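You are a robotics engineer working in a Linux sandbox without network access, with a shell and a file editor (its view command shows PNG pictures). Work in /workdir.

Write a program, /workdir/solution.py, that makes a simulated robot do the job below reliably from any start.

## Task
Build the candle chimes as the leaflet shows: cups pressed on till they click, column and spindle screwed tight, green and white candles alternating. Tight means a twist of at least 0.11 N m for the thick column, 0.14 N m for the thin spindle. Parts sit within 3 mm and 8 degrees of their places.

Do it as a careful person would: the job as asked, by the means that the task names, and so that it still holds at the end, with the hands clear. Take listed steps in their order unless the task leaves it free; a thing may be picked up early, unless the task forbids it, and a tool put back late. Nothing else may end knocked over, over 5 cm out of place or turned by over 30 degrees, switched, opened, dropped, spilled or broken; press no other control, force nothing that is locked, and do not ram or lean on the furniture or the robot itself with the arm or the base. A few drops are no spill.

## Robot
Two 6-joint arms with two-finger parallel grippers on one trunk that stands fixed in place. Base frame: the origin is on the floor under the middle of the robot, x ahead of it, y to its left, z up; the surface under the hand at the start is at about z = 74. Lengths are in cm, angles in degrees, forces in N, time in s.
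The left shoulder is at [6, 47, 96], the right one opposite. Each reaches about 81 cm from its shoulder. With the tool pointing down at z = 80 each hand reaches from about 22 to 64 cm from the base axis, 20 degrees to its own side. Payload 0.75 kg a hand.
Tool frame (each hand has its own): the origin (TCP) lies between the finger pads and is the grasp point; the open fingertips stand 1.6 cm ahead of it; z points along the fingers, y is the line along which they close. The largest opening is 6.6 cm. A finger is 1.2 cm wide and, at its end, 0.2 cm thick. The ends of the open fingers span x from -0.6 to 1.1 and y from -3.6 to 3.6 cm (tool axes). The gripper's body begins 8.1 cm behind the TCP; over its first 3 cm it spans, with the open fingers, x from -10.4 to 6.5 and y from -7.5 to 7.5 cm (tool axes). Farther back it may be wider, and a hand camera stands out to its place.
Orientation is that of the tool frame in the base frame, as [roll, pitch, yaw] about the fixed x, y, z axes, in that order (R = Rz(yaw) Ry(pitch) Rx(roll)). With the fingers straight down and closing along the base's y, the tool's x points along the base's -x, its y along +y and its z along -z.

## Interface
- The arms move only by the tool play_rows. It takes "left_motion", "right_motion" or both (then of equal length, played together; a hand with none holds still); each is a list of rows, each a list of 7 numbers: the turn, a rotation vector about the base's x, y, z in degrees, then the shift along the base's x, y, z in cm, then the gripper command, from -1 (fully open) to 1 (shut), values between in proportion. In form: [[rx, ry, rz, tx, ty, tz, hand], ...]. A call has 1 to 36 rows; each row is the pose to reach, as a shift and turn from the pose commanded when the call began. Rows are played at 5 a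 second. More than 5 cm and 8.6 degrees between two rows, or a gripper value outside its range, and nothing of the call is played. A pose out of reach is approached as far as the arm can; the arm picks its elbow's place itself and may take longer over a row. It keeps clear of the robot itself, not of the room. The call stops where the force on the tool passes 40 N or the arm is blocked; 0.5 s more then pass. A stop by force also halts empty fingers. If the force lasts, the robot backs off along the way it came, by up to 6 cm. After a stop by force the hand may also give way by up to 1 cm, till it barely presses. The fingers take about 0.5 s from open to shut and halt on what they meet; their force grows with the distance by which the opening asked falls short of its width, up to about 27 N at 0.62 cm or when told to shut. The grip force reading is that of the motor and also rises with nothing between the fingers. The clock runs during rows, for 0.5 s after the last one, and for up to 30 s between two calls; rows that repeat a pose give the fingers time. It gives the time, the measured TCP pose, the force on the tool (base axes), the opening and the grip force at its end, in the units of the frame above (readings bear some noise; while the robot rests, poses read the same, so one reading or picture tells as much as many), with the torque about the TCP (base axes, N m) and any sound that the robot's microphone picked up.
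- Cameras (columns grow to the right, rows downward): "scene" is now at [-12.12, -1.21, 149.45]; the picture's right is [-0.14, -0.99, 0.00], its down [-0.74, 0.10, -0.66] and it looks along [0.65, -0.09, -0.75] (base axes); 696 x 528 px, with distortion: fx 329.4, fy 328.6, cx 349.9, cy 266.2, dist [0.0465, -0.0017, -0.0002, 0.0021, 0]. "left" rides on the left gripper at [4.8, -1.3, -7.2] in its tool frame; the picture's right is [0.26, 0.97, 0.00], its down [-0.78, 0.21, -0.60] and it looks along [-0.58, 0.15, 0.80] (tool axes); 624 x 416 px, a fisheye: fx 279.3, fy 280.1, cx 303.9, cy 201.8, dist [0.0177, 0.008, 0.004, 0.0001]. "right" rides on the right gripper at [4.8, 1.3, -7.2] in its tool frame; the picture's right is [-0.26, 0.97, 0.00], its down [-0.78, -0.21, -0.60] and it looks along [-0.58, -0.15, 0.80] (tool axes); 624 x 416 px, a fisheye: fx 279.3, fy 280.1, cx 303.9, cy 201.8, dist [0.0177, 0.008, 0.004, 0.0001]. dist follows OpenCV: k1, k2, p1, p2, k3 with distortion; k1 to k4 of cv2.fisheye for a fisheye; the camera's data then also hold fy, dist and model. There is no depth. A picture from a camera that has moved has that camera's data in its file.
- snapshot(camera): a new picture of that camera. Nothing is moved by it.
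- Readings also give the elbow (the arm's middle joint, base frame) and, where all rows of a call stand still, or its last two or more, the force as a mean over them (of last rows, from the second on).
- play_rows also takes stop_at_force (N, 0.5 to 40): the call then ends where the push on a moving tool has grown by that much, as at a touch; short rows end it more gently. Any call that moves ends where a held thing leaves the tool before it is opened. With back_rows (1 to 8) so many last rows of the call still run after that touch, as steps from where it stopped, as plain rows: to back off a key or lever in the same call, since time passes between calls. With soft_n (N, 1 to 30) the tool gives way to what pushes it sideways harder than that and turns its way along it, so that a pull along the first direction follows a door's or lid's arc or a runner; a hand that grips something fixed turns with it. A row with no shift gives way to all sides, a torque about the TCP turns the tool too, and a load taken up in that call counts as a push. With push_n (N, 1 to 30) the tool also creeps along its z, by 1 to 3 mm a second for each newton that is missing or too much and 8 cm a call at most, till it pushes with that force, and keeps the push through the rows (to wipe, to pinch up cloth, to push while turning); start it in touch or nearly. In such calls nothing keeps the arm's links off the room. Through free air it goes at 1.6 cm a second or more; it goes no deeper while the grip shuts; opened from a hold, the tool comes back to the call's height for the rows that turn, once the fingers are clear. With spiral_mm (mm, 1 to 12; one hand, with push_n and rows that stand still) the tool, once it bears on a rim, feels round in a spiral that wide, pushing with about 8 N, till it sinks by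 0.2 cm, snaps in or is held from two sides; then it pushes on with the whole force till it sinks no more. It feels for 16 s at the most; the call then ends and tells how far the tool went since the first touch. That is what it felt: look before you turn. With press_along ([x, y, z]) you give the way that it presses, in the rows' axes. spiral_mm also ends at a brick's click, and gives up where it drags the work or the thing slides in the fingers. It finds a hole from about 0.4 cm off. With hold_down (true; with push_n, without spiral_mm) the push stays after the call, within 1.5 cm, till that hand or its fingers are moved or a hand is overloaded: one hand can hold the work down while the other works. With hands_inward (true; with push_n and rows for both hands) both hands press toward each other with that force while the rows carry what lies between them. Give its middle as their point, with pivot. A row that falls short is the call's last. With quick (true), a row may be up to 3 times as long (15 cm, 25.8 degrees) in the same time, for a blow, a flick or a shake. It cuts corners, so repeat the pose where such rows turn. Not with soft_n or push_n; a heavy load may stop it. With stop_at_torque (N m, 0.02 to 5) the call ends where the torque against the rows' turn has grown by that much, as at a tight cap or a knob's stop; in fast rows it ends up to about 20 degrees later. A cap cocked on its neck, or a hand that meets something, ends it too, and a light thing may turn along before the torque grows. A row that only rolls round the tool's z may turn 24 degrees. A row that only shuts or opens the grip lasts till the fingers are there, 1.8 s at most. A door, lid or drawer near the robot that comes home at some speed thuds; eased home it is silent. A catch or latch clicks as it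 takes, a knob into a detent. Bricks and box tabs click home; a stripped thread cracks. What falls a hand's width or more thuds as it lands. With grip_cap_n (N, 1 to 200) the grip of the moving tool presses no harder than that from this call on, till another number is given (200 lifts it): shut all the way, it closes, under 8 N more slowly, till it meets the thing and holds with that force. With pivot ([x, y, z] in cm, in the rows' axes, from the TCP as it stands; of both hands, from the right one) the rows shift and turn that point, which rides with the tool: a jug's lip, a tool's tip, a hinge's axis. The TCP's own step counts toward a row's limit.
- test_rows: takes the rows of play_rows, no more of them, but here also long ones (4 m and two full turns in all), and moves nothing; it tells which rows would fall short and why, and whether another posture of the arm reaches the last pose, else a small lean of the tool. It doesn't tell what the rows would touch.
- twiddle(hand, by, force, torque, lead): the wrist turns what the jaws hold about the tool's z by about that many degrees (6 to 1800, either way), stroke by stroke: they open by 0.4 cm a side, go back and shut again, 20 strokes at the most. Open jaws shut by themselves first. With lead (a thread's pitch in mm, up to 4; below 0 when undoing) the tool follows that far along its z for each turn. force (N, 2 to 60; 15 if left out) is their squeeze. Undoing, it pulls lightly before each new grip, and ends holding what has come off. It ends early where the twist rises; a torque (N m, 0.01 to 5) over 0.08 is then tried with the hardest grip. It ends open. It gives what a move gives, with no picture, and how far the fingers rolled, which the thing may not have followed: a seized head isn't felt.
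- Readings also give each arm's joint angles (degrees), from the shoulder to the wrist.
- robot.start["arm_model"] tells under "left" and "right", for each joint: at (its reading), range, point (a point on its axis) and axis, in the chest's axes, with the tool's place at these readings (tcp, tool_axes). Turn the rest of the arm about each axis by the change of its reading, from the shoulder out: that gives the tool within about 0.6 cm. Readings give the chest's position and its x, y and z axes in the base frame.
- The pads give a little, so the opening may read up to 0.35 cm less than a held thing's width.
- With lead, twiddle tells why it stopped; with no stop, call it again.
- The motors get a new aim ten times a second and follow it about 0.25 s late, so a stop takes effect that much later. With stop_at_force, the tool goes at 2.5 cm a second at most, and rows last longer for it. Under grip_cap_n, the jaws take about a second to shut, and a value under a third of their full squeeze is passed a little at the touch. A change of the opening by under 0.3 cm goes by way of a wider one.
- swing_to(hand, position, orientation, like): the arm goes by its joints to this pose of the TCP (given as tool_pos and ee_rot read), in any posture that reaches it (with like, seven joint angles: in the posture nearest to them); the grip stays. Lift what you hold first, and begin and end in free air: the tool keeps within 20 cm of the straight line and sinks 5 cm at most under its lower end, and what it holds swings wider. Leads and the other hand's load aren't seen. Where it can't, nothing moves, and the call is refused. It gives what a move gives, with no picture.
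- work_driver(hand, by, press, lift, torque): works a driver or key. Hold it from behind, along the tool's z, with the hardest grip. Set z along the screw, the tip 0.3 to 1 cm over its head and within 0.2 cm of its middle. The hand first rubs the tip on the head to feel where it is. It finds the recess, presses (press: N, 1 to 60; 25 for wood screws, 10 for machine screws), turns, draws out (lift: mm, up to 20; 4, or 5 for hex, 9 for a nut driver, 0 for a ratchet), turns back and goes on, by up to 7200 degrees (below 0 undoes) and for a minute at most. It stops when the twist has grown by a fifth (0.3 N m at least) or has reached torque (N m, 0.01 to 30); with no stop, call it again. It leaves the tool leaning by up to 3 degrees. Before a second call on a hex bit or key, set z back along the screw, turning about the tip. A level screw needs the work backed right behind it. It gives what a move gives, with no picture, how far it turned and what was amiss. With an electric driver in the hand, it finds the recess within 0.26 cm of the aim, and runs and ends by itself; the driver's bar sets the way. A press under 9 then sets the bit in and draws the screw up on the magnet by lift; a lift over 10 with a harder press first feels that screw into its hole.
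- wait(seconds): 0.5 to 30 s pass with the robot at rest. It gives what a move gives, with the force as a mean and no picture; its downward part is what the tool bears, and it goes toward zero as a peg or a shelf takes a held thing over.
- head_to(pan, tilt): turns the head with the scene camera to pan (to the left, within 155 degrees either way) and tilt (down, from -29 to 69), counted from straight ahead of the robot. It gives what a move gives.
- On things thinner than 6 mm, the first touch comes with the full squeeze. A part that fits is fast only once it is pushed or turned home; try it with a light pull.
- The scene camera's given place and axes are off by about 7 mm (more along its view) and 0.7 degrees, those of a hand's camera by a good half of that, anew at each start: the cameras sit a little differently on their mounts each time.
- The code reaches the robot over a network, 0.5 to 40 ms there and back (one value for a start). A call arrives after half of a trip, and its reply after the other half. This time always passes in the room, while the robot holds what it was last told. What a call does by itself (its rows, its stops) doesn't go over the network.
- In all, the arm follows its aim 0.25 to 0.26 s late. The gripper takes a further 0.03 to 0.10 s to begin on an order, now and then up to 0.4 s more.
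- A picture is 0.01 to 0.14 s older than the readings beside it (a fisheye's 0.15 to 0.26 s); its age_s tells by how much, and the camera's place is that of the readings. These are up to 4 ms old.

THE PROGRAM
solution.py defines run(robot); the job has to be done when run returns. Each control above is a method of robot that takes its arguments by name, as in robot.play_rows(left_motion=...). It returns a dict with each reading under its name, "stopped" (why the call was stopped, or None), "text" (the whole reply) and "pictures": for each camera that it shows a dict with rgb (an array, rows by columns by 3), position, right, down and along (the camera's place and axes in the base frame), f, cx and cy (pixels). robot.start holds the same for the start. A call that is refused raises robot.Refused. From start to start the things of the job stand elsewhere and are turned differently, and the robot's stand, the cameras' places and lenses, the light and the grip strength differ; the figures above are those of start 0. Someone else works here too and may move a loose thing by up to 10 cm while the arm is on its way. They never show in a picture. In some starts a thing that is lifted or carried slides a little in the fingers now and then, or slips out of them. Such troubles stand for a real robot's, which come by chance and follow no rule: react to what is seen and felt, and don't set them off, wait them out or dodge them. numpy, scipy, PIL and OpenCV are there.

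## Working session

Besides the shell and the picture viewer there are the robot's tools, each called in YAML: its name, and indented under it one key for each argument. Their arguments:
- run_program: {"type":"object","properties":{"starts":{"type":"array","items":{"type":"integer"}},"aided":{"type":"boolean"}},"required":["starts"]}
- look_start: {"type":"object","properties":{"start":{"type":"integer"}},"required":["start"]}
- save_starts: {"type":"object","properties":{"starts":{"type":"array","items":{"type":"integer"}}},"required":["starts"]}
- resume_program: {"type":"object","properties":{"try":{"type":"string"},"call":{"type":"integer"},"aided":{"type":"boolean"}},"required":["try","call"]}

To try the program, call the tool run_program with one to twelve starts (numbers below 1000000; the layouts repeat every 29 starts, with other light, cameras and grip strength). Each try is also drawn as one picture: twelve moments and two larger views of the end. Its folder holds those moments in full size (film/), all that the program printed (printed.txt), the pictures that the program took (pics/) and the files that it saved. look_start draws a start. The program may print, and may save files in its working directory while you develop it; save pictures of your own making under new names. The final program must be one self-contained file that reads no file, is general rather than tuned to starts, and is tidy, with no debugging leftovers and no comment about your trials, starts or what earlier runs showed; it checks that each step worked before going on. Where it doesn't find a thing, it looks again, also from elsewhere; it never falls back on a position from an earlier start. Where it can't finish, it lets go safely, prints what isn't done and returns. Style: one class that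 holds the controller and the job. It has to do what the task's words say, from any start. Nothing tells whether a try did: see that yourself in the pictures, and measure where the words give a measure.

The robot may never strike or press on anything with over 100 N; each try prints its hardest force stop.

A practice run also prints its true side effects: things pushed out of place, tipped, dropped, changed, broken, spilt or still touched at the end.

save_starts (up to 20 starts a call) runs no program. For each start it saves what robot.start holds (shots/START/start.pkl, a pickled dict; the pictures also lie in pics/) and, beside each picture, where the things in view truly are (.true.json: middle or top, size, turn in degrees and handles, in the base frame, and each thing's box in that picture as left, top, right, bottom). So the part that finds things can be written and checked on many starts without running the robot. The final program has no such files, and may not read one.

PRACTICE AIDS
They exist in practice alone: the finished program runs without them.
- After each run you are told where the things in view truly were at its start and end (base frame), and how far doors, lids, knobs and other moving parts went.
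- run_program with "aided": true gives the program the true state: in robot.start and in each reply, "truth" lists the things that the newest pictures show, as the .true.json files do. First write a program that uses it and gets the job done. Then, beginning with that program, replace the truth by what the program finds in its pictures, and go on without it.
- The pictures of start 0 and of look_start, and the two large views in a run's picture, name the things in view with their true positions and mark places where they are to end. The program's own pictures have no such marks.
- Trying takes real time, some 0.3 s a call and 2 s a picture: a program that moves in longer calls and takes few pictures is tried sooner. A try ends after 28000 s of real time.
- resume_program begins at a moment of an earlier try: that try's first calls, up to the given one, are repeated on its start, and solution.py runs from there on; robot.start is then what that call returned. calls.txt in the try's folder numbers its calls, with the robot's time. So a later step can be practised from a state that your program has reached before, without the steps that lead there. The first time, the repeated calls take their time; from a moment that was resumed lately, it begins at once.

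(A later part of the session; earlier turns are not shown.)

```bash
cd /workdir; cat src/d_plan.py src/e_find.py
```

```text
    # ---- Choosing grasps and places ----

    def obstacles(self, *but):
        """Points on all that a hand has to keep clear of."""
        plate = [(PLATE_EDGE + 0.5 - x, y, PLATE_TOP + 0.3) for x in (0, 3, 6, 9) for y in range(-60, 61)]
        bases = [carry(arm.shoulder @ spin(EZ, yaw), [9.5 if z < -5 else 6, 0, z]) for arm in self.arms
                 for yaw in range(-90, 91, 30) for z in range(-10, 7, 2)]
        things = [thing for thing in self.kit if (thing.found or self.riders(thing)) and thing not in but]
        sheets = [leaflet.corners[0] for leaflet in self.leaflets]
        return np.concatenate([plate, bases, self.cloud(*things), *sheets])

    def strain(self, arm, tool):
        """How awkward a pose is, the more so near repeated mishaps; infinite if it is out of reach."""
        joints = self.joints_for(arm, tool)
        margins = np.minimum(joints - JOINT_LOW, JOINT_HIGH - joints)
        if margins.min() < 0 or np.linalg.norm((tool - arm.shoulder)[:2, 3]) < 15:
            return np.inf
        mishaps = sum(np.linalg.norm((tool - snag)[:2] * [6, 6, 6, 1]) < 5 for snag in self.snags)
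        return ((max(0, 66 - joints[2]) / 20) ** 2 + max(0, 1 - margins.min() / 8) + (joints[3] / 90) ** 2
                + 1.5 * max(0, mishaps - 1))

    def clearance(self, arm, tool, opening, points):
        links = link_poses(arm.side, self.joints_for(arm, tool))
        elbow, wrist = (carry(arm.shoulder, links[k][:3, 3]) for k in (2, 4))
        return min(box_distance(hand_boxes(opening), tool, points), line_distance(elbow, wrist, points) - 5)

    def effort(self, arm, tool, opening, rise, points):
        """How hard it is to come down to a pose from rise cm above it; infinite if impossible."""
        body, tips = carry(tool, BODY_CORNERS), fingertips(tool, opening)[:, 2].min()
        if (tips < TABLE - 0.2 or body[:, 2].min() < TABLE + 0.9
                or body[:, 0].max() > max(62, tool[0, 3] + 9) or body[:, 1].min() < min(-58, tool[1, 3] - 8)):
            return np.inf
        strain = max(self.strain(arm, tool), 0.5 * self.strain(arm, raised(tool, rise)))
        if strain == np.inf:
            return strain
        gap = min(self.clearance(arm, raised(tool, lift), opening, points[points[:, 2] > tips + 0.1])
                  for lift in (0, 2.5))
        return strain + (max(0, 1.4 - gap) / 0.6) ** 2 if gap > 0.15 else np.inf

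    @staticmethod
    def grasps(thing, tilts=(-30, -15, 0, 10, 20, 30, 40, 47, 54), twists=(0,), short=0):
        """All ways to hold a thing, with the tool's pose in the thing's axes.

        The fingers may stop short of their usual depth, for a thing that they barely reach.
        """
        # Unless the fingers are tilted, the camera sees a slender part end-on and cannot tell its lean.
        slender = thing.kind in ("candle", "striker")
        for grip in thing.handles:
            frame = pose((grip.offset, 0, grip.height), EX * grip.roll)
            for yaw, twist, tilt in itertools.product(grip.yaws, twists, tilts):
                slant = np.radians(abs(tilt))
                rise = 0.4 * np.cos(slant) + 0.5 * np.sin(slant) + max(0, slant - 1.2)
                pinch = PINCH + short * EZ - 0.17 * EX * (thing.torque > 0 and tilt == 0 and not grip.penalty)
                tool = frame @ downward(EZ * rise, yaw + twist, tilt) @ pose(-pinch)
                penalty = grip.penalty + (tilt / 45) ** 2 + 0.3 * (tilt < 0)
                yield SimpleNamespace(pose=tool, width=grip.width, tilt=round(180 - lean(tool)),
                                      penalty=penalty + slender * np.clip((20 - tilt) / 14, 0, 2.5))

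    def detour(self, arm, tool):
        """A small cost for bringing an arm out and for turning its wrist to a pose."""
        return 0.3 * (arm.parked > 0) + abs(self.joints_for(arm, tool)[5] - arm.aim[5]) / 900

    def picks(self, thing):
        """The possible ways to take a thing from where it is, as (effort, arm, grasp)."""
        place, top = self.where(thing), self.cloud(thing)[:, 2].max()
        points, result = off_axis(place, self.obstacles(thing)), []
        tilts = range(-112, 113, 4) if self.is_lying(thing) else range(-41, 55, 6)
        finer = [(self.grasps(thing, tilts, (-5, 0, 5), short), np.inf) for short in (0, 0.25, 0.5)]
        for grasps, acceptable in [(self.grasps(thing), 3), *finer]:
            for grasp, arm in itertools.product(grasps, self.arms):
                tool = place @ grasp.pose
                if abs(tool[2, 1]) < (0.56 if thing.kind == "bar" else 0.35) and tool[2, 2] < -0.5:
                    effort = self.effort(arm, tool, grasp.width + 1.6, top + 4 - tool[2, 3], points)
                    effort += 2 * abs(tool[2, 1])
                    if effort < np.inf:
                        result.append((effort + grasp.penalty + self.detour(arm, tool), arm, grasp))
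            result.sort(key=lambda way: way[0])
            if result and result[0][0] < acceptable:
                break
        return result

    def best_turn(self, arm, grasp, seat, points, memory):
        """The least effort of bringing a thing onto a seat, and the turn about the seat for it."""
        place, options = self.where(seat), []
        points = off_axis(place, points)
        for turn, penalty in seat.turns.items():
            tool = place @ spin(EZ, turn) @ grasp.pose
            key = (arm.side, grasp.width, *np.round(tool[:3].ravel(), 2))
            if key not in memory:
                memory[key] = self.effort(arm, tool, grasp.width + 0.9, seat.entry + 2, points)
                if memory[key] < np.inf:
                    memory[key] += self.detour(arm, tool)
            options.append((memory[key] + penalty, turn))
        return min(options)

    @staticmethod
    def is_firm(thing, grasp, seat):
        """A grip on a thin pin will do for moving a part over the table, but not for mounting it."""
        return not seat.final or grasp.width > 0.75 * thing.handles[0].width

    def best_way(self, thing, picks, seat):
        """The best of these picks for bringing a thing onto a seat, as (effort, arm, grasp)."""
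        points, memory, best = self.obstacles(thing), {}, (np.inf, None, None)
        for effort, arm, grasp in picks:
            effort += (grasp.tilt / 35) ** 2
            if grasp.tilt <= seat.tilt and effort < best[0] and self.is_firm(thing, grasp, seat):
                effort += 1.5 * self.best_turn(arm, grasp, seat, points, memory)[0]
                if effort < best[0]:
                    best = (effort, arm, grasp)
        return best

    def table_seats(self, thing, arms, next_arm):
        """Free places on the table, with penalties, where these arms may leave a thing for the next."""
        points = self.cloud(*[item for item in self.things if item is not thing])[:, :2]
        radius, foot, options = thing.shape.bounds[1, 0], self.where(self.foot)[:3, 3], []
        work_place = foot if self.work_place is None else self.work_place
        for x in np.arange(max(27, self.table[0, 0] + 2 + radius), 54, 2):
            for y in range(-44, 41, 2):
                spot = np.array([x, y, TABLE])
                gap = min(np.linalg.norm(points - spot[:2], axis=1).min(),
                          line_distance(foot, work_place, spot[None]) - FOOT_RADIUS - 0.5) - radius
                if gap > 2:
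                    first = min(self.span(arm, spot) for arm in arms)
                    options.append(((max(0, first - 56) / 7) ** 2 + (max(0, 6 - gap) / 3) ** 2
                                    + (max(0, self.span(next_arm, spot) - 48 - thing.tilt / 6) / 4) ** 2
                                    + np.linalg.norm(spot - self.middle(thing)) / 40, spot))
        chosen = []
        for penalty, spot in sorted(options, key=lambda option: option[0]):
            if len(chosen) < 6 and all(np.linalg.norm(spot - other) > 3.9 and penalty < least + 6
                                       for least, other in chosen):
                chosen.append((penalty, spot))
        return [(penalty, self.new_seat(thing.kind, None, spot)) for penalty, spot in chosen]

    def sockets(self, thing):
        """The free sockets for a part in its holder."""
        seats = [self.new_seat(thing.kind, holder, (x, 0, 0.5)) for holder in self.things
                 if thing.kind in holder.holds for x in holder.holds[1]]
        others = [item for item in self.things if item.kind == thing.kind]
        return [seat for seat in seats
                if all(np.linalg.norm(self.offset(item, seat)[:3, 3]) > 1 for item in others)]

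    def resting_seats(self, thing, arms, next_arm):
        """Places, with penalties, where a thing can be left standing."""
        if thing.kind == "striker":
            return [(0, seat) for seat in self.sockets(thing)]
        return self.table_seats(thing, arms, next_arm)

    def laying_pose(self, arm, thing):
        """Where to let go of a thing so that it falls upright, or else lies where it can be set up.

        That is easiest with its top pointing 60 degrees past the arm, on either side.
        """
        points, rolls, options = self.obstacles(thing), stable_rolls(thing.shape), []
        steady = 0.8 * heading((thing.shape.cloud[:, 2].mean(), thing.shape.bounds[1, 1]))
        axis = EX if abs(thing.local[1, 2]) > 0.7 else EY
        seats = enumerate(seat for _, seat in self.table_seats(thing, [arm], arm))
        for (rank, seat), turn, tilt in itertools.product(seats, range(0, 360, 30), range(-56, 57, 4)):
            away = unit((seat.local - arm.shoulder)[:2, 3])
            tool = downward(np.zeros(3), heading(away) + turn * (-1) ** thing.relays) @ spin(axis, tilt)
            place = tool @ thing.local
            falls = lean(place) > steady or thing.kind == "striker"
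            roll = min(rolls[1:], key=lambda roll: abs(roll - lean(place))) if falls else 0
            if not falls or turn % 180 == 60:
                lowest = min(lowest_point(thing.shape, place), fingertips(tool, 3)[:, 2].min())
                tool = seat.local @ pose([*-carry(place, thing.shape.middle)[:2], 0.1 - lowest]) @ tool
                cost = abs(roll - lean(place)) / 5 + rank / 4
                cost += falls * (6 + roll / 20 + 3 * place[:2, 2] @ away)
                options.append((cost + self.effort(arm, tool, self.opening(arm) + 1.6, 4, points), tool))
        cost, tool = min(options, key=lambda option: option[0], default=(np.inf, None))
        if cost == np.inf:
            raise LookupError(f"there is no place to put {thing.name} down")
        return tool

    @staticmethod
    def span(arm, point):
        return np.linalg.norm(point[:2] - arm.shoulder[:2, 3])

    def in_the_way(self, spot):
        """The things that the foot would meet if it slid to a spot."""
        start = self.where(self.foot)[:2, 3]
        start = start + 2.5 * unit(spot[:2] - start)
        return [thing for thing in self.things if thing is not self.foot and thing.parent is None
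                and line_distance(start, spot[:2], self.cloud(thing)[:, :2])
                < FOOT_RADIUS + (1.5 if thing.entry else 0.7)]

    def choose_work_place(self):
        """Where both arms reach the foot best, without too much clearing of its way there."""
        def stretch(spot):
            left, right = (self.span(arm, spot) for arm in self.arms)
            return ((max(0, min(left, right) - 52.5) / 1.6) ** 2 + (max(0, left - 52) / 3.5) ** 2
                    + (max(0, right - 54) / 4.5) ** 2)

        def trouble(spot):
            clearing = sum(0.7 if thing.entry else np.inf for thing in self.in_the_way(spot))
            return 0.8 + clearing + np.linalg.norm(spot - here) / 40

        here = self.where(self.foot)[:3, 3]
        nearest = max(30.5, self.table[0, 0] + FOOT_RADIUS - 0.5)
        spots = [np.array([x, y, TABLE])
                 for x in np.arange(nearest, 48, 1.5) for y in np.arange(-18, 19, 1.5)]
        options = [(stretch(here) + max(0, 29 - here[0]), here)]
        options += [(stretch(spot) + trouble(spot), spot) for spot in spots]
        return min(options, key=lambda option: option[0])[1]

    # ---- Finding things ----

    def lose(self, thing):
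        self.attach(thing, None, self.where(thing), np.zeros(6))
        thing.found, thing.sure, thing.tight, thing.seat = False, False, False, None

    def attitudes(self, thing, step):
        """The yaws and rolls that a loose thing may have; once the work is under way it may lie."""
        may_lie = self.surveyed and thing.entry and thing.parent is None
        return [(yaw, roll) for roll in (stable_rolls(thing.shape) if may_lie else [0])
                for yaw in range(0, 360 if roll % 180 else max(thing.period, 1), step)]

    def sight(self, view):
        """Looks for the missing things in those parts of a picture that nothing known explains."""
        def cover(solid, place):
            return 1 - cv2.dilate(silhouette(view, solid, place), np.ones((3, 3)))

        def strayed(place, sort):
            return self.surveyed * min(0.3, np.linalg.norm((place - wanted[sort].local)[:2, 3]) / 100)

        def is_credible(place, kind):
            # Any shadow looks like steel on the map, and the floor by the table may look like brass.
            if not view.arm or kind != "bell" and place[0, 3] > self.table[0, 0] + 1:
                return True
            spread = np.diag([0.5, 0.5, 5, 0.7, 0.7, 0.15]) ** 2
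            fit = fit_shape(view, SHAPES[kind], place, spread, self.screens(view))
            outlined = fit and fit.score > 0.27 and fit.edges.share > 0.4
            return outlined and (kind != "bell" or is_steel(view, fit))

        sorts = {(thing.kind, thing.material): thing for thing in self.kit
                 if not thing.found and (self.surveyed or thing.kind not in ("candle", "striker"))}
        if not sorts:
            return
        seen = 1
        if not view.arm:
            maps = table_maps(view, seen)
            seen, self.table, self.leaflets = maps["seen"], table_top(maps["bare"]), maps["leaflets"]
        # The robot's plate may hide the table's near edge from the head.
        corner = self.table[0] - [10 if self.table[0, 0] < 26 else 1.5 if view.arm else 0, 0]
        seen = seen * ((MAP_POINTS[..., :2] > corner) & (MAP_POINTS[..., :2] < self.table[1])).all(2)
        for solid, place in self.screens(view) + [(leaflet, np.eye(4)) for leaflet in self.leaflets]:
            seen = seen * cover(solid, place)
        maps = table_maps(view, seen)
        seen = maps["seen"]
        hits = [(0, place, sort) for sort, thing in sorts.items()
                for place in sightings(view, thing.shape, maps[sort[1]], seen, self.attitudes(thing, 12))
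                if is_credible(place, thing.kind)]
        while True:
            wanted = {(thing.kind, thing.material): thing for thing in self.kit if not thing.found}
            hits = [(*overlap(view, SHAPES[sort[0]], place, maps[sort[1]], seen, 3), sort)
                    for _, place, sort in hits if sort in wanted]
            hits = [(match, place, sort) for match, place, sort in hits if match > 0.5 and not any(
                kind == sort[0] and np.linalg.norm(carry(place, SHAPES[kind].middle) - spot) < 2
                for kind, spot in self.mirages)]
            if not hits:
                return
            match, place, sort = max(hits, key=lambda hit: (hit[0] > 0.6, hit[0] - strayed(*hit[1:])))
            if match < 0.6:
                return
            self.note(view, wanted[sort], place)
            seen = seen * cover(SHAPES[sort[0]], place)
            if wanted[sort].holds and not self.surveyed:
                self.stock(view, wanted[sort], maps["green"])
                for thing in self.things:
                    seen = seen * cover(thing.shape, self.where(thing))

    def is_over_foot(self, point):
        return np.linalg.norm(point[:2] - self.middle(self.foot)[:2]) < FOOT_RADIUS

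    def lies_on_foot(self, thing):
        return thing is not self.foot and not thing.parent and self.is_over_foot(self.middle(thing))

    def rummage(self, view, thing):
        """Looks for a lost part on the foot, where only edges that nothing else explains give it away."""
        others, unexplained = self.screens(view), np.ones(view.rgb.shape, np.float32)
        for item in self.things:
            edges = outline(view, item.shape, self.where(item), self.screens(view, item))
            for pixel, normal in zip(edges.pixels, edges.normals) if edges else ():
                ends = np.int32(pixel + np.outer([-4, 4], normal[::-1] * [1, -1]) + 0.5)
                cv2.polylines(unexplained, [ends], False, 0, 3)
        view = SimpleNamespace(**{**vars(view), "slopes": {}, "mask": unexplained})
        spread = np.diag([5, 5, 7, 0.6, 0.6, 0.1]) ** 2
        spots = filter(self.is_over_foot, MAP_POINTS[::10, ::10].reshape(-1, 3))
        places = [raised(resting(thing.shape, spot, *attitude), FOOT_TOP)
                  for spot, attitude in itertools.product(spots, self.attitudes(thing, 24))]
        fits = [fit_shape(view, thing.shape, place, spread, others, 1) for place in places]
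        merit, place = max((((fit.score - 0.15) * fit.edges.share ** 0.5, fit.pose) for fit in fits if fit),
                           key=lambda pair: pair[0], default=(0, None))
        if merit > 0.18:
            self.note(view, thing, place)

    def note(self, view, thing, place):
        """Enters a newly sighted thing, whose place is as uncertain as the camera's."""
        def seen_at(errors):
            camera = self.camera_pose(view, errors)
            ray = camera[:3, :3] @ carry(inverse(view.pose), middle)
            return pose(camera[:3, 3] + ray * (middle[2] - camera[2, 3]) / ray[2])

        if self.riders(thing):
            change = turn_of(thing.local @ inverse(place))[2]
            place = place @ spin(EZ, thing.period * round(change / thing.period) if thing.period else change)
        middle, propped = carry(place, thing.shape.middle), thing.kind == "bar" or lean(place) > 1
        doubt = [8, 8, 6, 0.5, 0.5, 0.5] if propped else [0, 0, 6 * (thing.period > 0), 0.5, 0.5, 0.01]
        self.attach(thing, None, raised(place, 0.5 * (thing.kind == "bar")), doubt)
        self.tie(thing, self.sensitivity(seen_at, view.slots, middle))
        thing.found, thing.sighted = True, middle

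    def stock(self, view, holder, green):
        """Expects a part in each socket of a holder, the green ones where the picture is greenest."""
        kind, offsets = holder.holds
        places = [self.where(holder) @ pose((x, 0, 0.5)) for x in offsets]
        places.sort(key=lambda place: -(green * silhouette(view, SHAPES[kind], place)).sum())
        parts = sorted((thing for thing in self.kit if thing.kind == kind), key=lambda thing: thing.material)
        for thing, place in zip(parts, places):
            self.attach(thing, holder, place, [1, 1, 6 * (thing.period > 0), 0.1, 0.1, 0.04])
            thing.found, thing.sighted = True, self.middle(thing)

    def examine(self, view, thing):
        """Tries all attitudes that a thing may have and keeps the one that explains most edges."""
        def merit(fit, place):
            extent = (fit.weight / max(other.weight for other, _ in fits)) ** (1 if thing.parent else 0.5)
            turn = np.linalg.norm(turn_of(place @ inverse(now))) / fit.edges.share
            return ((fit.score - 0.3) * extent - 0.003 * fit.surprise - 0.03 * (lean(place) > 30)
                    - turn / (2500 if thing.sure or thing.parent else 9000))

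        now = self.where(thing)
        if thing.parent in self.arms:
            pinch = self.where(thing.parent) @ pose(PINCH)
            axes = [EY, thing.local[:3, 2]] if thing.kind == "bar" else [EY]
            places = [pinch @ spin(axis, turn) @ inverse(pinch) @ now
                      for axis in axes for turn in range(-80, 81, 16)]
        elif thing.parent or self.riders(thing):
            places = [now @ spin(EZ, turn - thing.period / 2) for turn in range(0, thing.period, 9)]
        else:
            height = max(FOOT_TOP * self.lies_on_foot(thing),
                         (lowest_point(thing.shape, now) - TABLE) * (thing.kind == "bar"))
            places = [raised(resting(thing.shape, self.middle(thing), *attitude), height)
                      for attitude in self.attitudes(thing, 10)]
        if len(places) < 2:
            return
        solid, others = self.with_riders(view, thing)
        fits = [(self.match(view, thing, solid, place, others, 1), place) for place in [now, *places]]
        fits = [(fit, place) for fit, place in fits
                if fit and fit.good and (thing.parent or fit.edges.share > 0.15)]
        best = max(fits, key=lambda pair: merit(*pair), default=None)
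        if best and merit(*best) > 0:
            thing.local = inverse(self.where(thing.parent)) @ best[1]

    def observe(self, arm, reach=24, target=None):
        """Looks with a hand's camera and brings what is near up to date; names what it has seen."""
        def distance(thing):
            return np.linalg.norm(self.middle(thing) - view.pose[:3, 3])

        def rank(thing):
            doubt = 1 + 2 * (thing is not self.foot) + 2 * (thing.turned or not thing.sure)
            return doubt * distance(thing) / thing.shape.radius

        view = self.look(arm)
        view.seen = [thing for thing in sorted(self.things, key=rank)
                     if distance(thing) < reach + thing.shape.radius and self.check(
                         view, thing, thing is target or distance(thing) < 26 + 2 * thing.shape.radius)]
        if not self.surveyed:
            self.sight(view)
        return view

    def check(self, view, thing, close):
        """Tells whether a view shows a thing where it should be; a plain view settles any doubt."""
        solid, others = self.with_riders(view, thing)
        edges = outline(view, solid, self.where(thing), others)
        enough = 0.25 if thing.seat else 0.6
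        plain = close and edges is not None and edges.share > enough
        if not edges or not (thing.sure or plain or thing is self.foot):
            return False
        if thing.turned or not thing.sure:
            self.examine(view, thing)
        fit = self.track(view, thing)
        if not fit or not fit.good:
            if plain and thing.seat and thing.parent.period:
                self.loosen(thing.parent, [0, 0, 1.5, 0, 0, 0])
            elif plain and not thing.seat and thing.parent not in self.arms:
                self.unsettle(thing, 0.4 * thing.sure)
                thing.sure = False
            return False
        plain = plain and fit.edges.share > enough / 2 and lowest_point(thing.shape, fit.pose) > TABLE - 0.8
        if plain and thing.kind == "candle":
            plain = fit.score > 0.44
            if plain and not thing.seat and (colour := wax_colour(view, fit)):
                thing.greenness += 0.4 * fit.edges.share * ((colour == "green") - thing.greenness)
                self.sort_candles()
        elif plain and thing.kind == "bell" and not thing.parent:
            others = self.cloud(*[item for item in self.things if item is not thing]) - self.middle(thing)
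            plain = is_steel(view, fit) and np.linalg.norm(others, axis=1).min(initial=9) > 1.2
        thing.sure = thing.sure or plain
        if plain and not thing.parent:
            self.ground(thing)
        thing.turned = thing.turned and fit.edges.share < 0.25
        return True

    def sort_candles(self):
        """Shares out the colours of the loose candles anew, by how green each has looked so far."""
        loose = [thing for thing in self.kit if thing.kind == "candle" and not thing.seat]
        colours = sorted(thing.material for thing in loose)
        for thing, colour in zip(sorted(loose, key=lambda thing: -thing.greenness), colours):
            thing.material = colour

    def viewpoint(self, arm, point, turns, target):
        """What it costs an arm to see a point well with its camera, and the pose for that."""
        heights = (84, 88, 93, 99) if target and self.surveyed else (88, 93, 99)
        eye, points, options = SimpleNamespace(arm=None), self.obstacles(), []
        screens, around = self.screens(eye, target), point + corners_of([np.outer([-1, 1], [1.5, 1.5, 1])])
        for back, height, turn in itertools.product((6, 12, 20, 30), heights, turns):
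            yaw = heading(point - arm.shoulder[:3, 3]) + turn
            tool = downward((*(point - back * spin(EZ, yaw)[:3, 0])[:2], height), yaw, 15 * (back > 10))
            if self.clearance(arm, tool, FULL_OPENING, points) > 2.5 and tool[0, 3] < 56 and tool[1, 3] > -54:
                eye.pose = tool @ arm.mount
                distance = np.linalg.norm(eye.pose[:3, 3] - point)
                cost = self.strain(arm, tool) + distance / 8 + (distance > 28) + abs(turn) / 200
                cost += 3 * hidden(eye, around, screens).mean() + 0.3 * (arm.parked > 0)
                options.append((cost, arm, tool))
        return min(options, key=lambda option: option[0], default=(np.inf, arm, None))

    def visit(self, point, turns=(0, -60, 60, -120, 120), target=None):
        """Looks at a point with the free hand that gets the best view of it."""
        cost, arm, tool = min((self.viewpoint(arm, point, turns, target)
                               for arm in self.arms if not self.load(arm)), key=lambda way: way[0])
        if cost == np.inf:
            return None
        arm.opening = FULL_OPENING
        self.travel(arm, tool)
        return self.observe(arm, 38, target)

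    def search_views(self, thing):
        """Views in which to look for a thing: where it was, from the head, then all over the table."""
        if self.surveyed:
            yield self.visit(self.middle(thing))
        for arm in self.arms:
            self.park(arm, 49)
        yield self.look()
        for turn in (0, -70, 70) if self.surveyed and thing.entry else ():
            if view := self.visit(self.middle(self.foot), (turn,), self.foot):
                self.rummage(view, thing)
                yield view
        for x, turns in ((24, (-120, 120)), (44, (-60, 60)), (62, (0,))):
            for y in (0, 20, 40, -20, -40, -58):
                yield self.visit(np.array([x, y, TABLE]), turns)

    def suppose(self, thing):
        """A part that was lost over a free seat or socket is first looked for in there."""
        for seat in self.seats + self.sockets(thing):
            local = self.offset(thing, seat)
            if self.suits(thing, seat) and np.linalg.norm(local[:2, 3]) < 1.5 and not self.occupant(seat):
                self.attach(thing, seat.parent, self.where(seat) @ spin(EZ, heading(local[:2, 0])),
                            [2, 2, 8 * (thing.period > 0), 0.1, 0.1, 0.3])
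                thing.found, thing.sighted = True, np.zeros(3)
                thing.seat = seat if seat.final and thing.kind != "cup" else None

    def search(self, thing):
        """Looks for a missing thing from more and more places, a step at a time."""
        for _ in range(2):
            yield self.suppose(thing)
            yield from map(self.sight, filter(None, self.search_views(thing)))
            self.mirages = []
        raise LookupError(f"{thing.name} is nowhere to be seen")

    def verify(self, thing, last_place):
        """Looks closely at a sighted thing, and takes the sighting back if it is not there."""
        for turns in ((0, -60, 60, -120, 120), (-35, 35, -95, 95)):
            self.visit(self.middle(thing), turns, thing)
            if thing.sure:
                return
        self.mirages.append((thing.kind, thing.sighted))
        self.lose(thing)
        thing.local = last_place

    def find_all(self):
        """Makes sure of everything, beginning near the hand that is out.

        All sightings are checked before any search, as one thing may have been taken for another.
        """
        def distance(thing):
            hand = self.where(min(self.arms, key=lambda arm: arm.parked))
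            return np.linalg.norm(self.middle(thing) - hand[:3, 3])

        self.mirages = []
        searches = {thing.name: self.search(thing) for thing in self.kit}
        last_places = {thing.name: self.where(thing) for thing in self.kit}
        while doubtful := [thing for thing in self.kit if not thing.sure and thing.kind != "rest"]:
            if sighted := [thing for thing in self.things if not thing.sure]:
                thing = min(sighted, key=lambda thing: (thing.kind == "rest", distance(thing)))
                self.verify(thing, last_places[thing.name])
            else:
                next(searches[min(doubtful, key=lambda thing: thing.found).name])

    def survey(self):
        """Finds everything on the table and calibrates the arms on it."""
        for arm in self.arms:
            self.park(arm, 49)
        self.sight(self.look())
        if not self.foot.found:
            self.find_all()
        for arm in sorted(self.arms, key=lambda arm: arm.side * self.middle(self.foot)[1]):
            for turns in ((0,), (30, 60), (-30, -60)):
                cost, _, tool = self.viewpoint(arm, self.middle(self.foot), turns, self.foot)
                if cost < np.inf:
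                    self.travel(arm, tool)
                    view = self.observe(arm, 40)
            self.track_fingers(view)
        self.find_all()
        self.surveyed = True
        return True
```

```bash
cd /workdir; cat src/b_filter.py src/c_motion.py
```

```text
class ChimesBuilder:
    """The robot's picture of the table, the control of its arms, and the steps of the leaflet."""

    def __init__(self, robot):
        self.robot = robot
        self.reading = robot.start
        self.errors = np.zeros(0)
        self.covariance = np.zeros((0, 0))
        self.head_slots = self.new_slots([0.6] * 3 + [0.7] * 3)
        self.arms = [self.new_arm("left", -1), self.new_arm("right", 1)]
        self.kit = [self.new_thing(kind, k) for kind in PARTS for k in range(PARTS[kind].count)]
        self.foot = self.kit[0]
        self.seats = []
        self.clicks = 0
        self.mirages = []
        self.snags = []
        self.surveyed = False
        self.table = None
        self.leaflets = []
        self.work_place = None

    # ---- The filter: errors of arms and cameras, poses of things ----

    def new_slots(self, deviations):
        first = len(self.errors)
        slots = np.arange(first, first + len(deviations))
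        self.errors = np.pad(self.errors, (0, len(slots)))
        self.covariance = np.pad(self.covariance, (0, len(slots)))
        self.covariance[slots, slots] = np.square(deviations)
        return slots

    def forget(self, slots, deviations):
        self.covariance[slots, :] = self.covariance[:, slots] = 0
        self.covariance[slots, slots] = np.square(deviations)

    def new_arm(self, name, side):
        shoulder = np.add(self.reading["chest position"], self.reading["arm_model"][name]["point"][1])
        arm = SimpleNamespace(name=name, side=side, shoulder=pose(shoulder), aim=None,
                              in_step=False, opening=FULL_OPENING, parked=0, trail=np.zeros((2, 6)))
        # Errors of the joints' zeros, their sag under load, the arm's stand, the camera's mount,
        # and a remainder at the tool that fades as the arm moves on.
        arm.deviations = np.r_[1.5, 0.7, 1.0, 3.0, 3.0, 3.0, 0, 0.04, 0.08, 0, 0.3, 0,
                               [0.4] * 3, [0.5] * 3, [0.3] * 3, [0.35] * 3, [0.15] * 3, [0.06] * 3]
        arm.slots = self.new_slots(arm.deviations)
        arm.mount = pose((4.81, 1.27 * side, -7.22))
        picture = self.robot.start["pictures"][name]
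        arm.mount[:3, :3] = (inverse(self.read_pose(arm)) @ self.given_pose(picture))[:3, :3]
        return arm

    def new_thing(self, kind, number):
        """A thing is found once it has been sighted, and sure once a hand has seen it closely."""
        thing = SimpleNamespace(name=f"{kind} {number + 1}", kind=kind, **vars(PARTS[kind]),
                                shape=SHAPES[kind], slots=self.new_slots(np.zeros(6)), parent=None,
                                local=np.eye(4), found=False, sure=False, turned=False, seat=None,
                                tight=False, relays=0, misses=0)
        if kind == "candle":
            thing.material, thing.greenness = (("green", 0.6), ("white", 0.4))[number % 2]
        return thing

    @staticmethod
    def lineage(thing):
        """A thing and all the things that it rides on."""
        while hasattr(thing, "kind"):
            yield thing
            thing = thing.parent

    def riders(self, item):
        return [thing for thing in self.kit if thing.parent is item]

    @property
    def things(self):
        """The things whose places are known."""
        return [thing for thing in self.kit if all(item.found for item in self.lineage(thing))]

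    def attach(self, thing, parent, place, deviations):
        """From now on the thing rides on this arm or thing (None: the table) at this pose."""
        thing.parent, thing.local = parent, inverse(self.where(parent)) @ place
        self.forget(thing.slots, deviations)

    def tie(self, thing, link):
        """A thing's pose was derived from other estimates and shares their errors."""
        self.covariance[thing.slots, :] += link @ self.covariance
        self.covariance[:, thing.slots] += self.covariance @ link.T

    def loosen(self, thing, deviations):
        """Makes a thing's pose less certain; a held thing turns about the fingertips."""
        ways = lever(thing.local[:3, 3] - PINCH) if thing.parent in self.arms else np.eye(6)
        self.covariance[np.ix_(thing.slots, thing.slots)] += ways * np.square(deviations) @ ways.T

    def read_pose(self, arm):
        roll, pitch, yaw = self.reading[arm.name + "_ee_rot"]
        return pose(self.reading[arm.name + "_tool_pos"], EZ * yaw) @ spin(EY, pitch) @ spin(EX, roll)

    def opening(self, arm):
        return self.reading[arm.name + "_opening"]

    def read_joints(self, arm):
        return solve_joints(arm.side, inverse(arm.shoulder) @ self.read_pose(arm))

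    @staticmethod
    def given_pose(picture):
        axes = np.array([picture["right"], picture["down"], picture["along"]], float).T
        return pose(picture["position"], turn_of(axes))

    def tool_pose(self, arm, joints, errors=None):
        """Where the tool truly is when the motors read these angles."""
        zeros, sag, stand, _, rest = (self.errors[arm.slots] if errors is None else errors).reshape(5, 6)
        tool = link_poses(arm.side, joints + zeros + sag * weight_torques(joints))[-1]
        return nudged(nudged(arm.shoulder, stand) @ tool, rest)

    def joints_for(self, arm, tool):
        """What the motors read when the tool truly is at this pose."""
        zeros, sag, stand, _, rest = self.errors[arm.slots].reshape(5, 6)
        joints = solve_joints(arm.side, inverse(nudged(arm.shoulder, stand)) @ nudged(tool, -rest))
        return joints - zeros - sag * weight_torques(joints - zeros)

    def where(self, item):
        """The true pose of a thing, of a seat or of an arm's tool."""
        if item is None:
            return np.eye(4)
        if hasattr(item, "side"):
            return self.tool_pose(item, self.read_joints(item))
        return self.where(item.parent) @ item.local

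    def middle(self, thing):
        return carry(self.where(thing), thing.shape.middle)

    def is_lying(self, thing):
        return lean(self.where(thing)) > 30

    def cloud(self, *things):
        return np.concatenate([np.zeros((0, 3))]
                              + [carry(self.where(thing), thing.shape.cloud) for thing in things])

    def camera_pose(self, view, errors):
        if view.arm is None:
            return nudged(view.given, errors)
        return self.tool_pose(view.arm, view.joints, errors) @ nudged(view.arm.mount, errors[18:24])

    def sensitivity(self, function, slots, point):
        """How the twist about a point that rides on function(errors) follows each slot."""
        result = np.zeros((6, len(self.errors)))
        now = function(self.errors[slots])
        for slot, step in zip(slots, 0.02 * np.eye(len(slots))):
            change = function(self.errors[slots] + step) @ inverse(now)
            result[:, slot] = np.r_[turn_of(change), carry(change, point) - point] / 0.02
        return result

    def dependence(self, item, point):
        """How the twist about a point that rides on a thing or tool follows each slot."""
        if item is None:
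            return np.zeros((6, len(self.errors)))
        if hasattr(item, "side"):
            joints = self.read_joints(item)
            return self.sensitivity(lambda e: self.tool_pose(item, joints, e), item.slots, point)
        base = self.where(item.parent)
        own = self.sensitivity(lambda e: base @ nudged(item.local, e), item.slots, point)
        return own + self.dependence(item.parent, point)

    def look(self, arm=None):
        """A new picture from an arm's camera, or from the head's."""
        name = arm.name if arm else "scene"
        return self.view_of(self.robot.snapshot(camera=name)["pictures"][name], arm)

    def view_of(self, picture, arm):
        view = SimpleNamespace(
            arm=arm, rgb=picture["rgb"], given=self.given_pose(picture), slopes={}, mask=1,
            focal=np.array([picture["f"], picture["fy"]]), fisheye=picture["model"] == "fisheye",
            centre=np.array([picture["cx"], picture["cy"]]), dist=np.array(picture["dist"], float),
            slots=arm.slots if arm else self.head_slots, joints=arm and self.read_joints(arm))
        view.pose = self.camera_pose(view, self.errors[view.slots])
        return view

    def fingers(self, arm, margin=0.0):
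        result = []
        for kind, side in (("finger", 0.5), ("thumb", -0.5)):
            solid = SimpleNamespace(**vars(SHAPES[kind]))
            solid.slices = solid.slices + np.float32([0, 0, 0, margin])
            solid.crease = np.zeros_like(solid.crease)
            result.append((solid, self.where(arm) @ pose(EY * side * self.opening(arm))))
        return result

    def screens(self, view, *but):
        """Everything that may hide something in a view."""
        solids = [(thing.shape, self.where(thing)) for thing in self.things if thing not in but]
        return solids + [(SHAPES["plate"], np.eye(4))] + (self.fingers(view.arm, 0.11) if view.arm else [])

    def with_riders(self, view, thing, solid=None):
        """A thing's shape together with the parts on it that show how it is turned, and what hides it."""
        solid = solid or thing.shape
        riders = [item for item in self.riders(thing) if item.seat and thing.period]
        if riders:
            solid = shape(placed(solid, np.eye(4)), *[placed(item.shape, item.local) for item in riders])
        return solid, self.screens(view, thing, *riders)

    def match(self, view, item, solid, place, others, tries=3):
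        """Fits a shape that rides on a thing or tool, within what the filter holds possible."""
        point = place[:3, 3]
        link = self.dependence(item, point) - self.sensitivity(
            lambda e: self.camera_pose(view, e), view.slots, point)
        middle = carry(place, solid.middle)
        sight = middle - view.pose[:3, 3]
        noise = np.diag([0.25 ** 2] * 3 + [0.01 ** 2 + 0.001 ** 2 * sight @ sight] * 3)
        noise[3:, 3:] += np.outer(sight, sight) * (sight @ sight) * (0.001 / solid.radius) ** 2
        noise = lever(point - middle) @ noise @ lever(point - middle).T
        roughness = 25 if getattr(item, "material", "") == "wood" else 1
        spread = link @ self.covariance @ link.T + roughness * noise
        fit = fit_shape(view, solid, place, spread, others, tries)
        if fit:
            fit.item, fit.link, fit.spread = item, link, spread
            far_fetched = fit.moved > 3 and fit.edges.share < 0.3
            fit.good = fit.score > 0.35 + 0.17 * far_fetched and fit.surprise < 30
            if fit.good and solid is SHAPES["candle"] and (fit.score < 0.6 or item.parent not in self.arms):
                fit.good = wax_colour(view, fit) is not None
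        return fit

    def correct(self, link, spread, information, pull):
        """The filter's update by a measurement of a twist that follows the slots as link says."""
        gain = self.covariance @ link.T @ np.linalg.inv(np.eye(6) + information @ spread)
        self.errors += gain @ pull
        self.covariance -= gain @ information @ link @ self.covariance
        self.covariance = (self.covariance + self.covariance.T) / 2
        for thing in self.kit:
            thing.local = nudged(thing.local, self.errors[thing.slots])
            self.errors[thing.slots] = 0

    def learn(self, view, fit):
        """Corrects all estimates by a fit, if it is a good one."""
        if fit and fit.good:
            self.correct(fit.link, fit.spread, fit.information, fit.pull)
            view.pose = self.camera_pose(view, self.errors[view.slots])
            if getattr(fit.item, "kind", None) in MARKS and (fit.edges.share > 0.25 or not fit.item.seat):
                self.orient(view, fit.item)
        return fit

    def orient(self, view, thing):
        """Turns a fitted thing about its axis if its marks plainly show somewhere else."""
        (marks, turns), place = MARKS[thing.kind], self.where(thing)
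        solid, others = self.with_riders(view, thing, marks)
        others.append((thing.shape, place))
        now = evidence(view, solid, place, others, if_hidden=1)
        if now < 0.25:
            best, turn = max((evidence(view, solid, place @ spin(EZ, turn), others), turn) for turn in turns)
            if best > 1.5 * now + 0.17:
                thing.local = thing.local @ spin(EZ, turn)
                self.loosen(thing, [0, 0, 2, 0, 0, 0])

    def ground(self, thing):
        """A loose thing that seems to reach into the table rests on it."""
        for _ in range(3):
            point = min(carry(self.where(thing), thing.shape.corners).reshape(-1, 3), key=lambda p: p[2])
            if point[2] < TABLE - 0.03:
                link, information = self.dependence(thing, point), np.diag([0, 0, 0, 0, 0, 1000.0])
                self.correct(link, link @ self.covariance @ link.T, information,
                             information[5] * (TABLE - point[2]))

    def track(self, view, thing):
        """Fits a thing where it should be, and a held one also where it may have slid to."""
        solid, others = self.with_riders(view, thing)
        arguments = view, thing, solid, self.where(thing), others
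        fit = self.match(*arguments)
        if fit and thing.parent in self.arms:
            firm = self.covariance.copy()
            self.unsettle(thing, 0.5)
            slid = self.match(*arguments)
            gain = slid and (slid.score - 0.25) * min(1, slid.weight / fit.weight) - (fit.score - 0.25)
            if slid and slid.good and (gain > 0.06 or gain > 0 and not fit.good):
                fit = slid
            else:
                self.covariance = firm
        return self.learn(view, fit)

    def track_fingers(self, view):
        for k in (0, 1):
            pair = self.fingers(view.arm)
            self.learn(view, self.match(view, view.arm, *pair[k], [pair[1 - k]]))

    # ---- Moving the arms ----

    @staticmethod
    def trail(arm, joints, way):
        """How far weight and friction keep the joints from their aim; way is -1, 0 or 1 for each."""
        load = weight_torques(joints)
        sag = np.array([0, 0.13, 0, 0, 0.03, 0]) + np.array([0, 0.167, 0.09, 0, 0.3, 0]) * load
        drag = np.array([0.16, 0.51, 0.15, 0.2, 0.22, 0.16]) + np.array([0, 0.083, 0.09, 0, 0, 0]) * abs(load)
        share = (np.asarray(way) + 1) / 2
        return sag - drag * way + arm.trail[0] * (1 - share) + arm.trail[1] * share

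    def holding_aim(self, arm):
        """The aim that keeps an arm where it is without pushing."""
        joints = self.read_joints(arm)
        return joints - self.trail(arm, joints, 0)

    def fade(self, arm, before):
        """What was learnt about the tool's error at one posture counts for less at another."""
        keep = np.exp(-np.abs(self.read_joints(arm) - before).sum() / 60)
        slots = arm.slots[-6:]
        self.errors[slots] *= keep
        self.covariance[slots, :] *= keep
        self.covariance[:, slots] *= keep
        self.covariance[slots, slots] += (1.1 - keep ** 2) * arm.deviations[-6:] ** 2

    def load(self, arm):
        return next(iter(self.riders(arm)), None)

    def play(self, arm, aims, **options):
        """Sends joint aims as rows; tells whether they were all played."""
        aims, load = list(aims), self.load(arm)
        arm.parked = 0
        while aims:
            before, origin = self.read_joints(arm), link_poses(arm.side, arm.aim)[-1]
            count = 1
            while count < min(36, len(aims)) and np.abs(aims[count] - arm.aim)[[0, 3, 5]].sum() < 170:
                count += 1
            rows = [[*twist_between(origin, link_poses(arm.side, aim)[-1]).tolist(),
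                     1 - 2 * arm.opening / FULL_OPENING] for aim in aims[:count]]
            self.reading = self.robot.play_rows(**{arm.name + "_motion": rows}, **options)
            arm.aim, aims = aims[count - 1], aims[count:]
            self.fade(arm, before)
            heard = str(self.reading.get("heard"))
            self.clicks += heard.count("snap") - heard.count("pop")
            cut_short = self.reading["stopped"] or "out of reach" in self.reading["text"]
            if cut_short:
                arm.aim, arm.in_step = self.holding_aim(arm), False
            if load and not arm.opening and self.opening(arm) < 0.15:
                self.lose(load)
                raise RuntimeError(f"{load.name} has left the fingers")
            if cut_short:
                return False
        return True

    def swing(self, arm, joints):
        """Goes to an aim given outright, so that later rows count from a known pose."""
        aim = joints - self.trail(arm, joints, 0)
        tool = arm.shoulder @ link_poses(arm.side, aim)[-1]
        angles = [heading(tool[2, :0:-1][1:]), -np.degrees(np.arcsin(tool[2, 0])), heading(tool[:2, 0])]
        self.reading = self.robot.swing_to(hand=arm.name, position=tool[:3, 3].tolist(),
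                                           orientation=[float(a) for a in angles],
                                           like=np.insert(aim, 2, 0).tolist())
        arm.aim, arm.in_step = aim, True

    def follow(self, arm, path, free=True, rest=2, **options):
        """Leads the joints along a path with their friction made up for, then lets them rest."""
        path = np.array([self.read_joints(arm), *path])
        steps = np.diff(path, axis=0)
        ways = np.clip(steps * len(steps) / 0.08, -1, 1)
        aims = [joints - self.trail(arm, joints, way) for joints, way in zip(path, [ways[0], *ways])]
        if np.abs(steps[0]).max() > 3:
            del aims[0]
        done = self.play(arm, self.in_rows(arm, aims + aims[-1:] * rest), **options)
        if done and free and rest:
            miss = np.clip(self.read_joints(arm) - path[-1], -0.5, 0.5)
            for row, way in enumerate((-1, 1)):
                arm.trail[row] += 0.25 * miss * (way * steps[-3:].sum(0) > 0.6) * (ways[-1] == way)
        return done

    @staticmethod
    def in_rows(arm, aims):
        """Puts more aims between those that are too far apart for one row."""
        result = [arm.aim]
        for aim in aims:
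            last = result[-1]
            step = twist_between(link_poses(arm.side, last)[-1], link_poses(arm.side, aim)[-1])
            limit = 8.3 if np.abs(aim - last)[:5].max() > 1e-6 else 23.5
            turn = max(np.linalg.norm(step[:3]), *abs(aim - last))
            count = int(max(turn / limit, np.linalg.norm(step[3:]) / 4.8)) + 1
            result += [last + (aim - last) * (k + 1) / count for k in range(count)]
        return result[1:]

    def line(self, arm, goal, pace=1.0, **options):
        """Moves the tool straight to a true pose, by pace cm a row."""
        start = self.where(arm)
        twist = twist_between(start, goal)
        count = int(max(np.linalg.norm(twist[3:]) / pace, np.linalg.norm(twist[:3]) / 5)) + 1
        return self.follow(arm, [self.joints_for(arm, nudged(start, twist * (k + 1) / count))
                                 for k in range(count)], **options)

    def settle(self, arm, goal, within, tries=5, pace=1.0, upright=0.5):
        """Repeats a move until the tool rests close to the goal; upright weighs a miss in height."""
        for _ in range(tries):
            miss = twist_between(self.where(arm), goal)
            if np.linalg.norm(miss * [0.05, 0.05, 0.05, 1, 1, upright]) < within:
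                break
            if not self.line(arm, goal, pace, rest=1):
                raise RuntimeError(f"the {arm.name} arm was stopped near its goal")

    def travel(self, arm, goal):
        """Goes to a pose in free air by the lowest clear way, with the other arm out of the way."""
        self.park(self.arms[arm.side < 0])
        self.cross(arm, goal)

    def park(self, arm, aside=39):
        """Draws an arm back until its hand is at least so far to its own side."""
        if arm.parked < aside:
            tool = downward((26, -aside * arm.side, 104), 0)
            wrist = np.clip(self.read_joints(arm)[5], -100, 100) - self.joints_for(arm, tool)[5]
            self.cross(arm, tool @ spin(EZ, wrist * arm.side))
            arm.parked = aside

    def cross(self, arm, goal):
        """Up, across and down; what turn of the wrist does not fit into that is made on the way."""
        def joints_at(tool, height):
            # Where the arm cannot get so high with the tool as it is, the tool leans outward.
            axis = unit(np.cross((tool - arm.shoulder)[:3, 3], EZ))
            for angle in range(0, 60, 2):
                joints = self.joints_for(arm, nudged(tool, np.r_[axis * angle, 0, 0, height - tool[2, 3]]))
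                if joints[2] > JOINT_LOW[2] - 3:
                    break
            return np.clip(joints, JOINT_LOW - 3, JOINT_HIGH + 3)

        def is_clear(tool):
            if load and (box_distance(load.shape.bounds[None], tool @ load.local, points) < 2.2
                         or lowest_point(load.shape, tool @ load.local) < TABLE + 0.9):
                return False
            return (self.clearance(arm, tool, opening, points) > 2.2
                    and carry(tool, BODY_CORNERS)[:, 2].min() > TABLE + 1.8)

        if not arm.in_step:
            self.swing(arm, self.read_joints(arm))
        start, load = self.where(arm), self.load(arm)
        points, opening = self.obstacles(load), max(arm.opening, self.opening(arm))
        lowest = min(start[2, 3], goal[2, 3])
        for level in np.arange(lowest, 112, 1.5):
            heights = np.maximum(level, [start[2, 3], goal[2, 3]])
            first, last = joints_at(start, heights[0]), joints_at(goal, heights[1])
            rows = int(np.max(abs(last - first)[:5] / [2, 2.5, 4, 7, 7])) + 3
            extra = np.eye(6)[5] * (last - first - np.clip(last - first, -5 * rows, 5 * rows))
            shares = np.linspace(0, 1, rows)
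            way = [first + share * extra for share in np.linspace(0, 1, int(abs(extra[5]) / 22 + 0.9), False)]
            way += [first + extra + (share - np.sin(2 * np.pi * share) / 12) * (last - first - extra)
                    for share in shares]
            tools = [self.tool_pose(arm, joints) for joints in way]
            dip = heights.min() - min(tool[2, 3] for tool in tools)
            if dip < 0.5 * (1 + level - lowest) and all(map(is_clear, tools)):
                break
        up = [joints_at(start, z) for z in np.arange(heights[0], start[2, 3], -3)[::-1]]
        down = [joints_at(goal, z) for z in np.arange(goal[2, 3], heights[1], 2.5)[::-1]]
        if not self.follow(arm, up + way[1:] + down, rest=1):
            raise RuntimeError(f"the {arm.name} arm was stopped on its way")

    def rise(self, arm, height, pace=1.5):
        self.line(arm, raised(self.where(arm), height), pace, rest=1)

    def roll(self, arm, angle, **options):
        """Turns the last joint alone; a greater angle is clockwise from above."""
        if not arm.in_step and arm.opening:
            self.swing(arm, self.read_joints(arm))
        aim = np.r_[arm.aim[:5], angle * arm.side]
        return self.play(arm, self.in_rows(arm, [aim, aim] if arm.opening else [aim]), **options)

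    def grip(self, arm, opening):
        arm.opening = opening
        self.play(arm, [self.holding_aim(arm)] * 2)
        return self.opening(arm)
```

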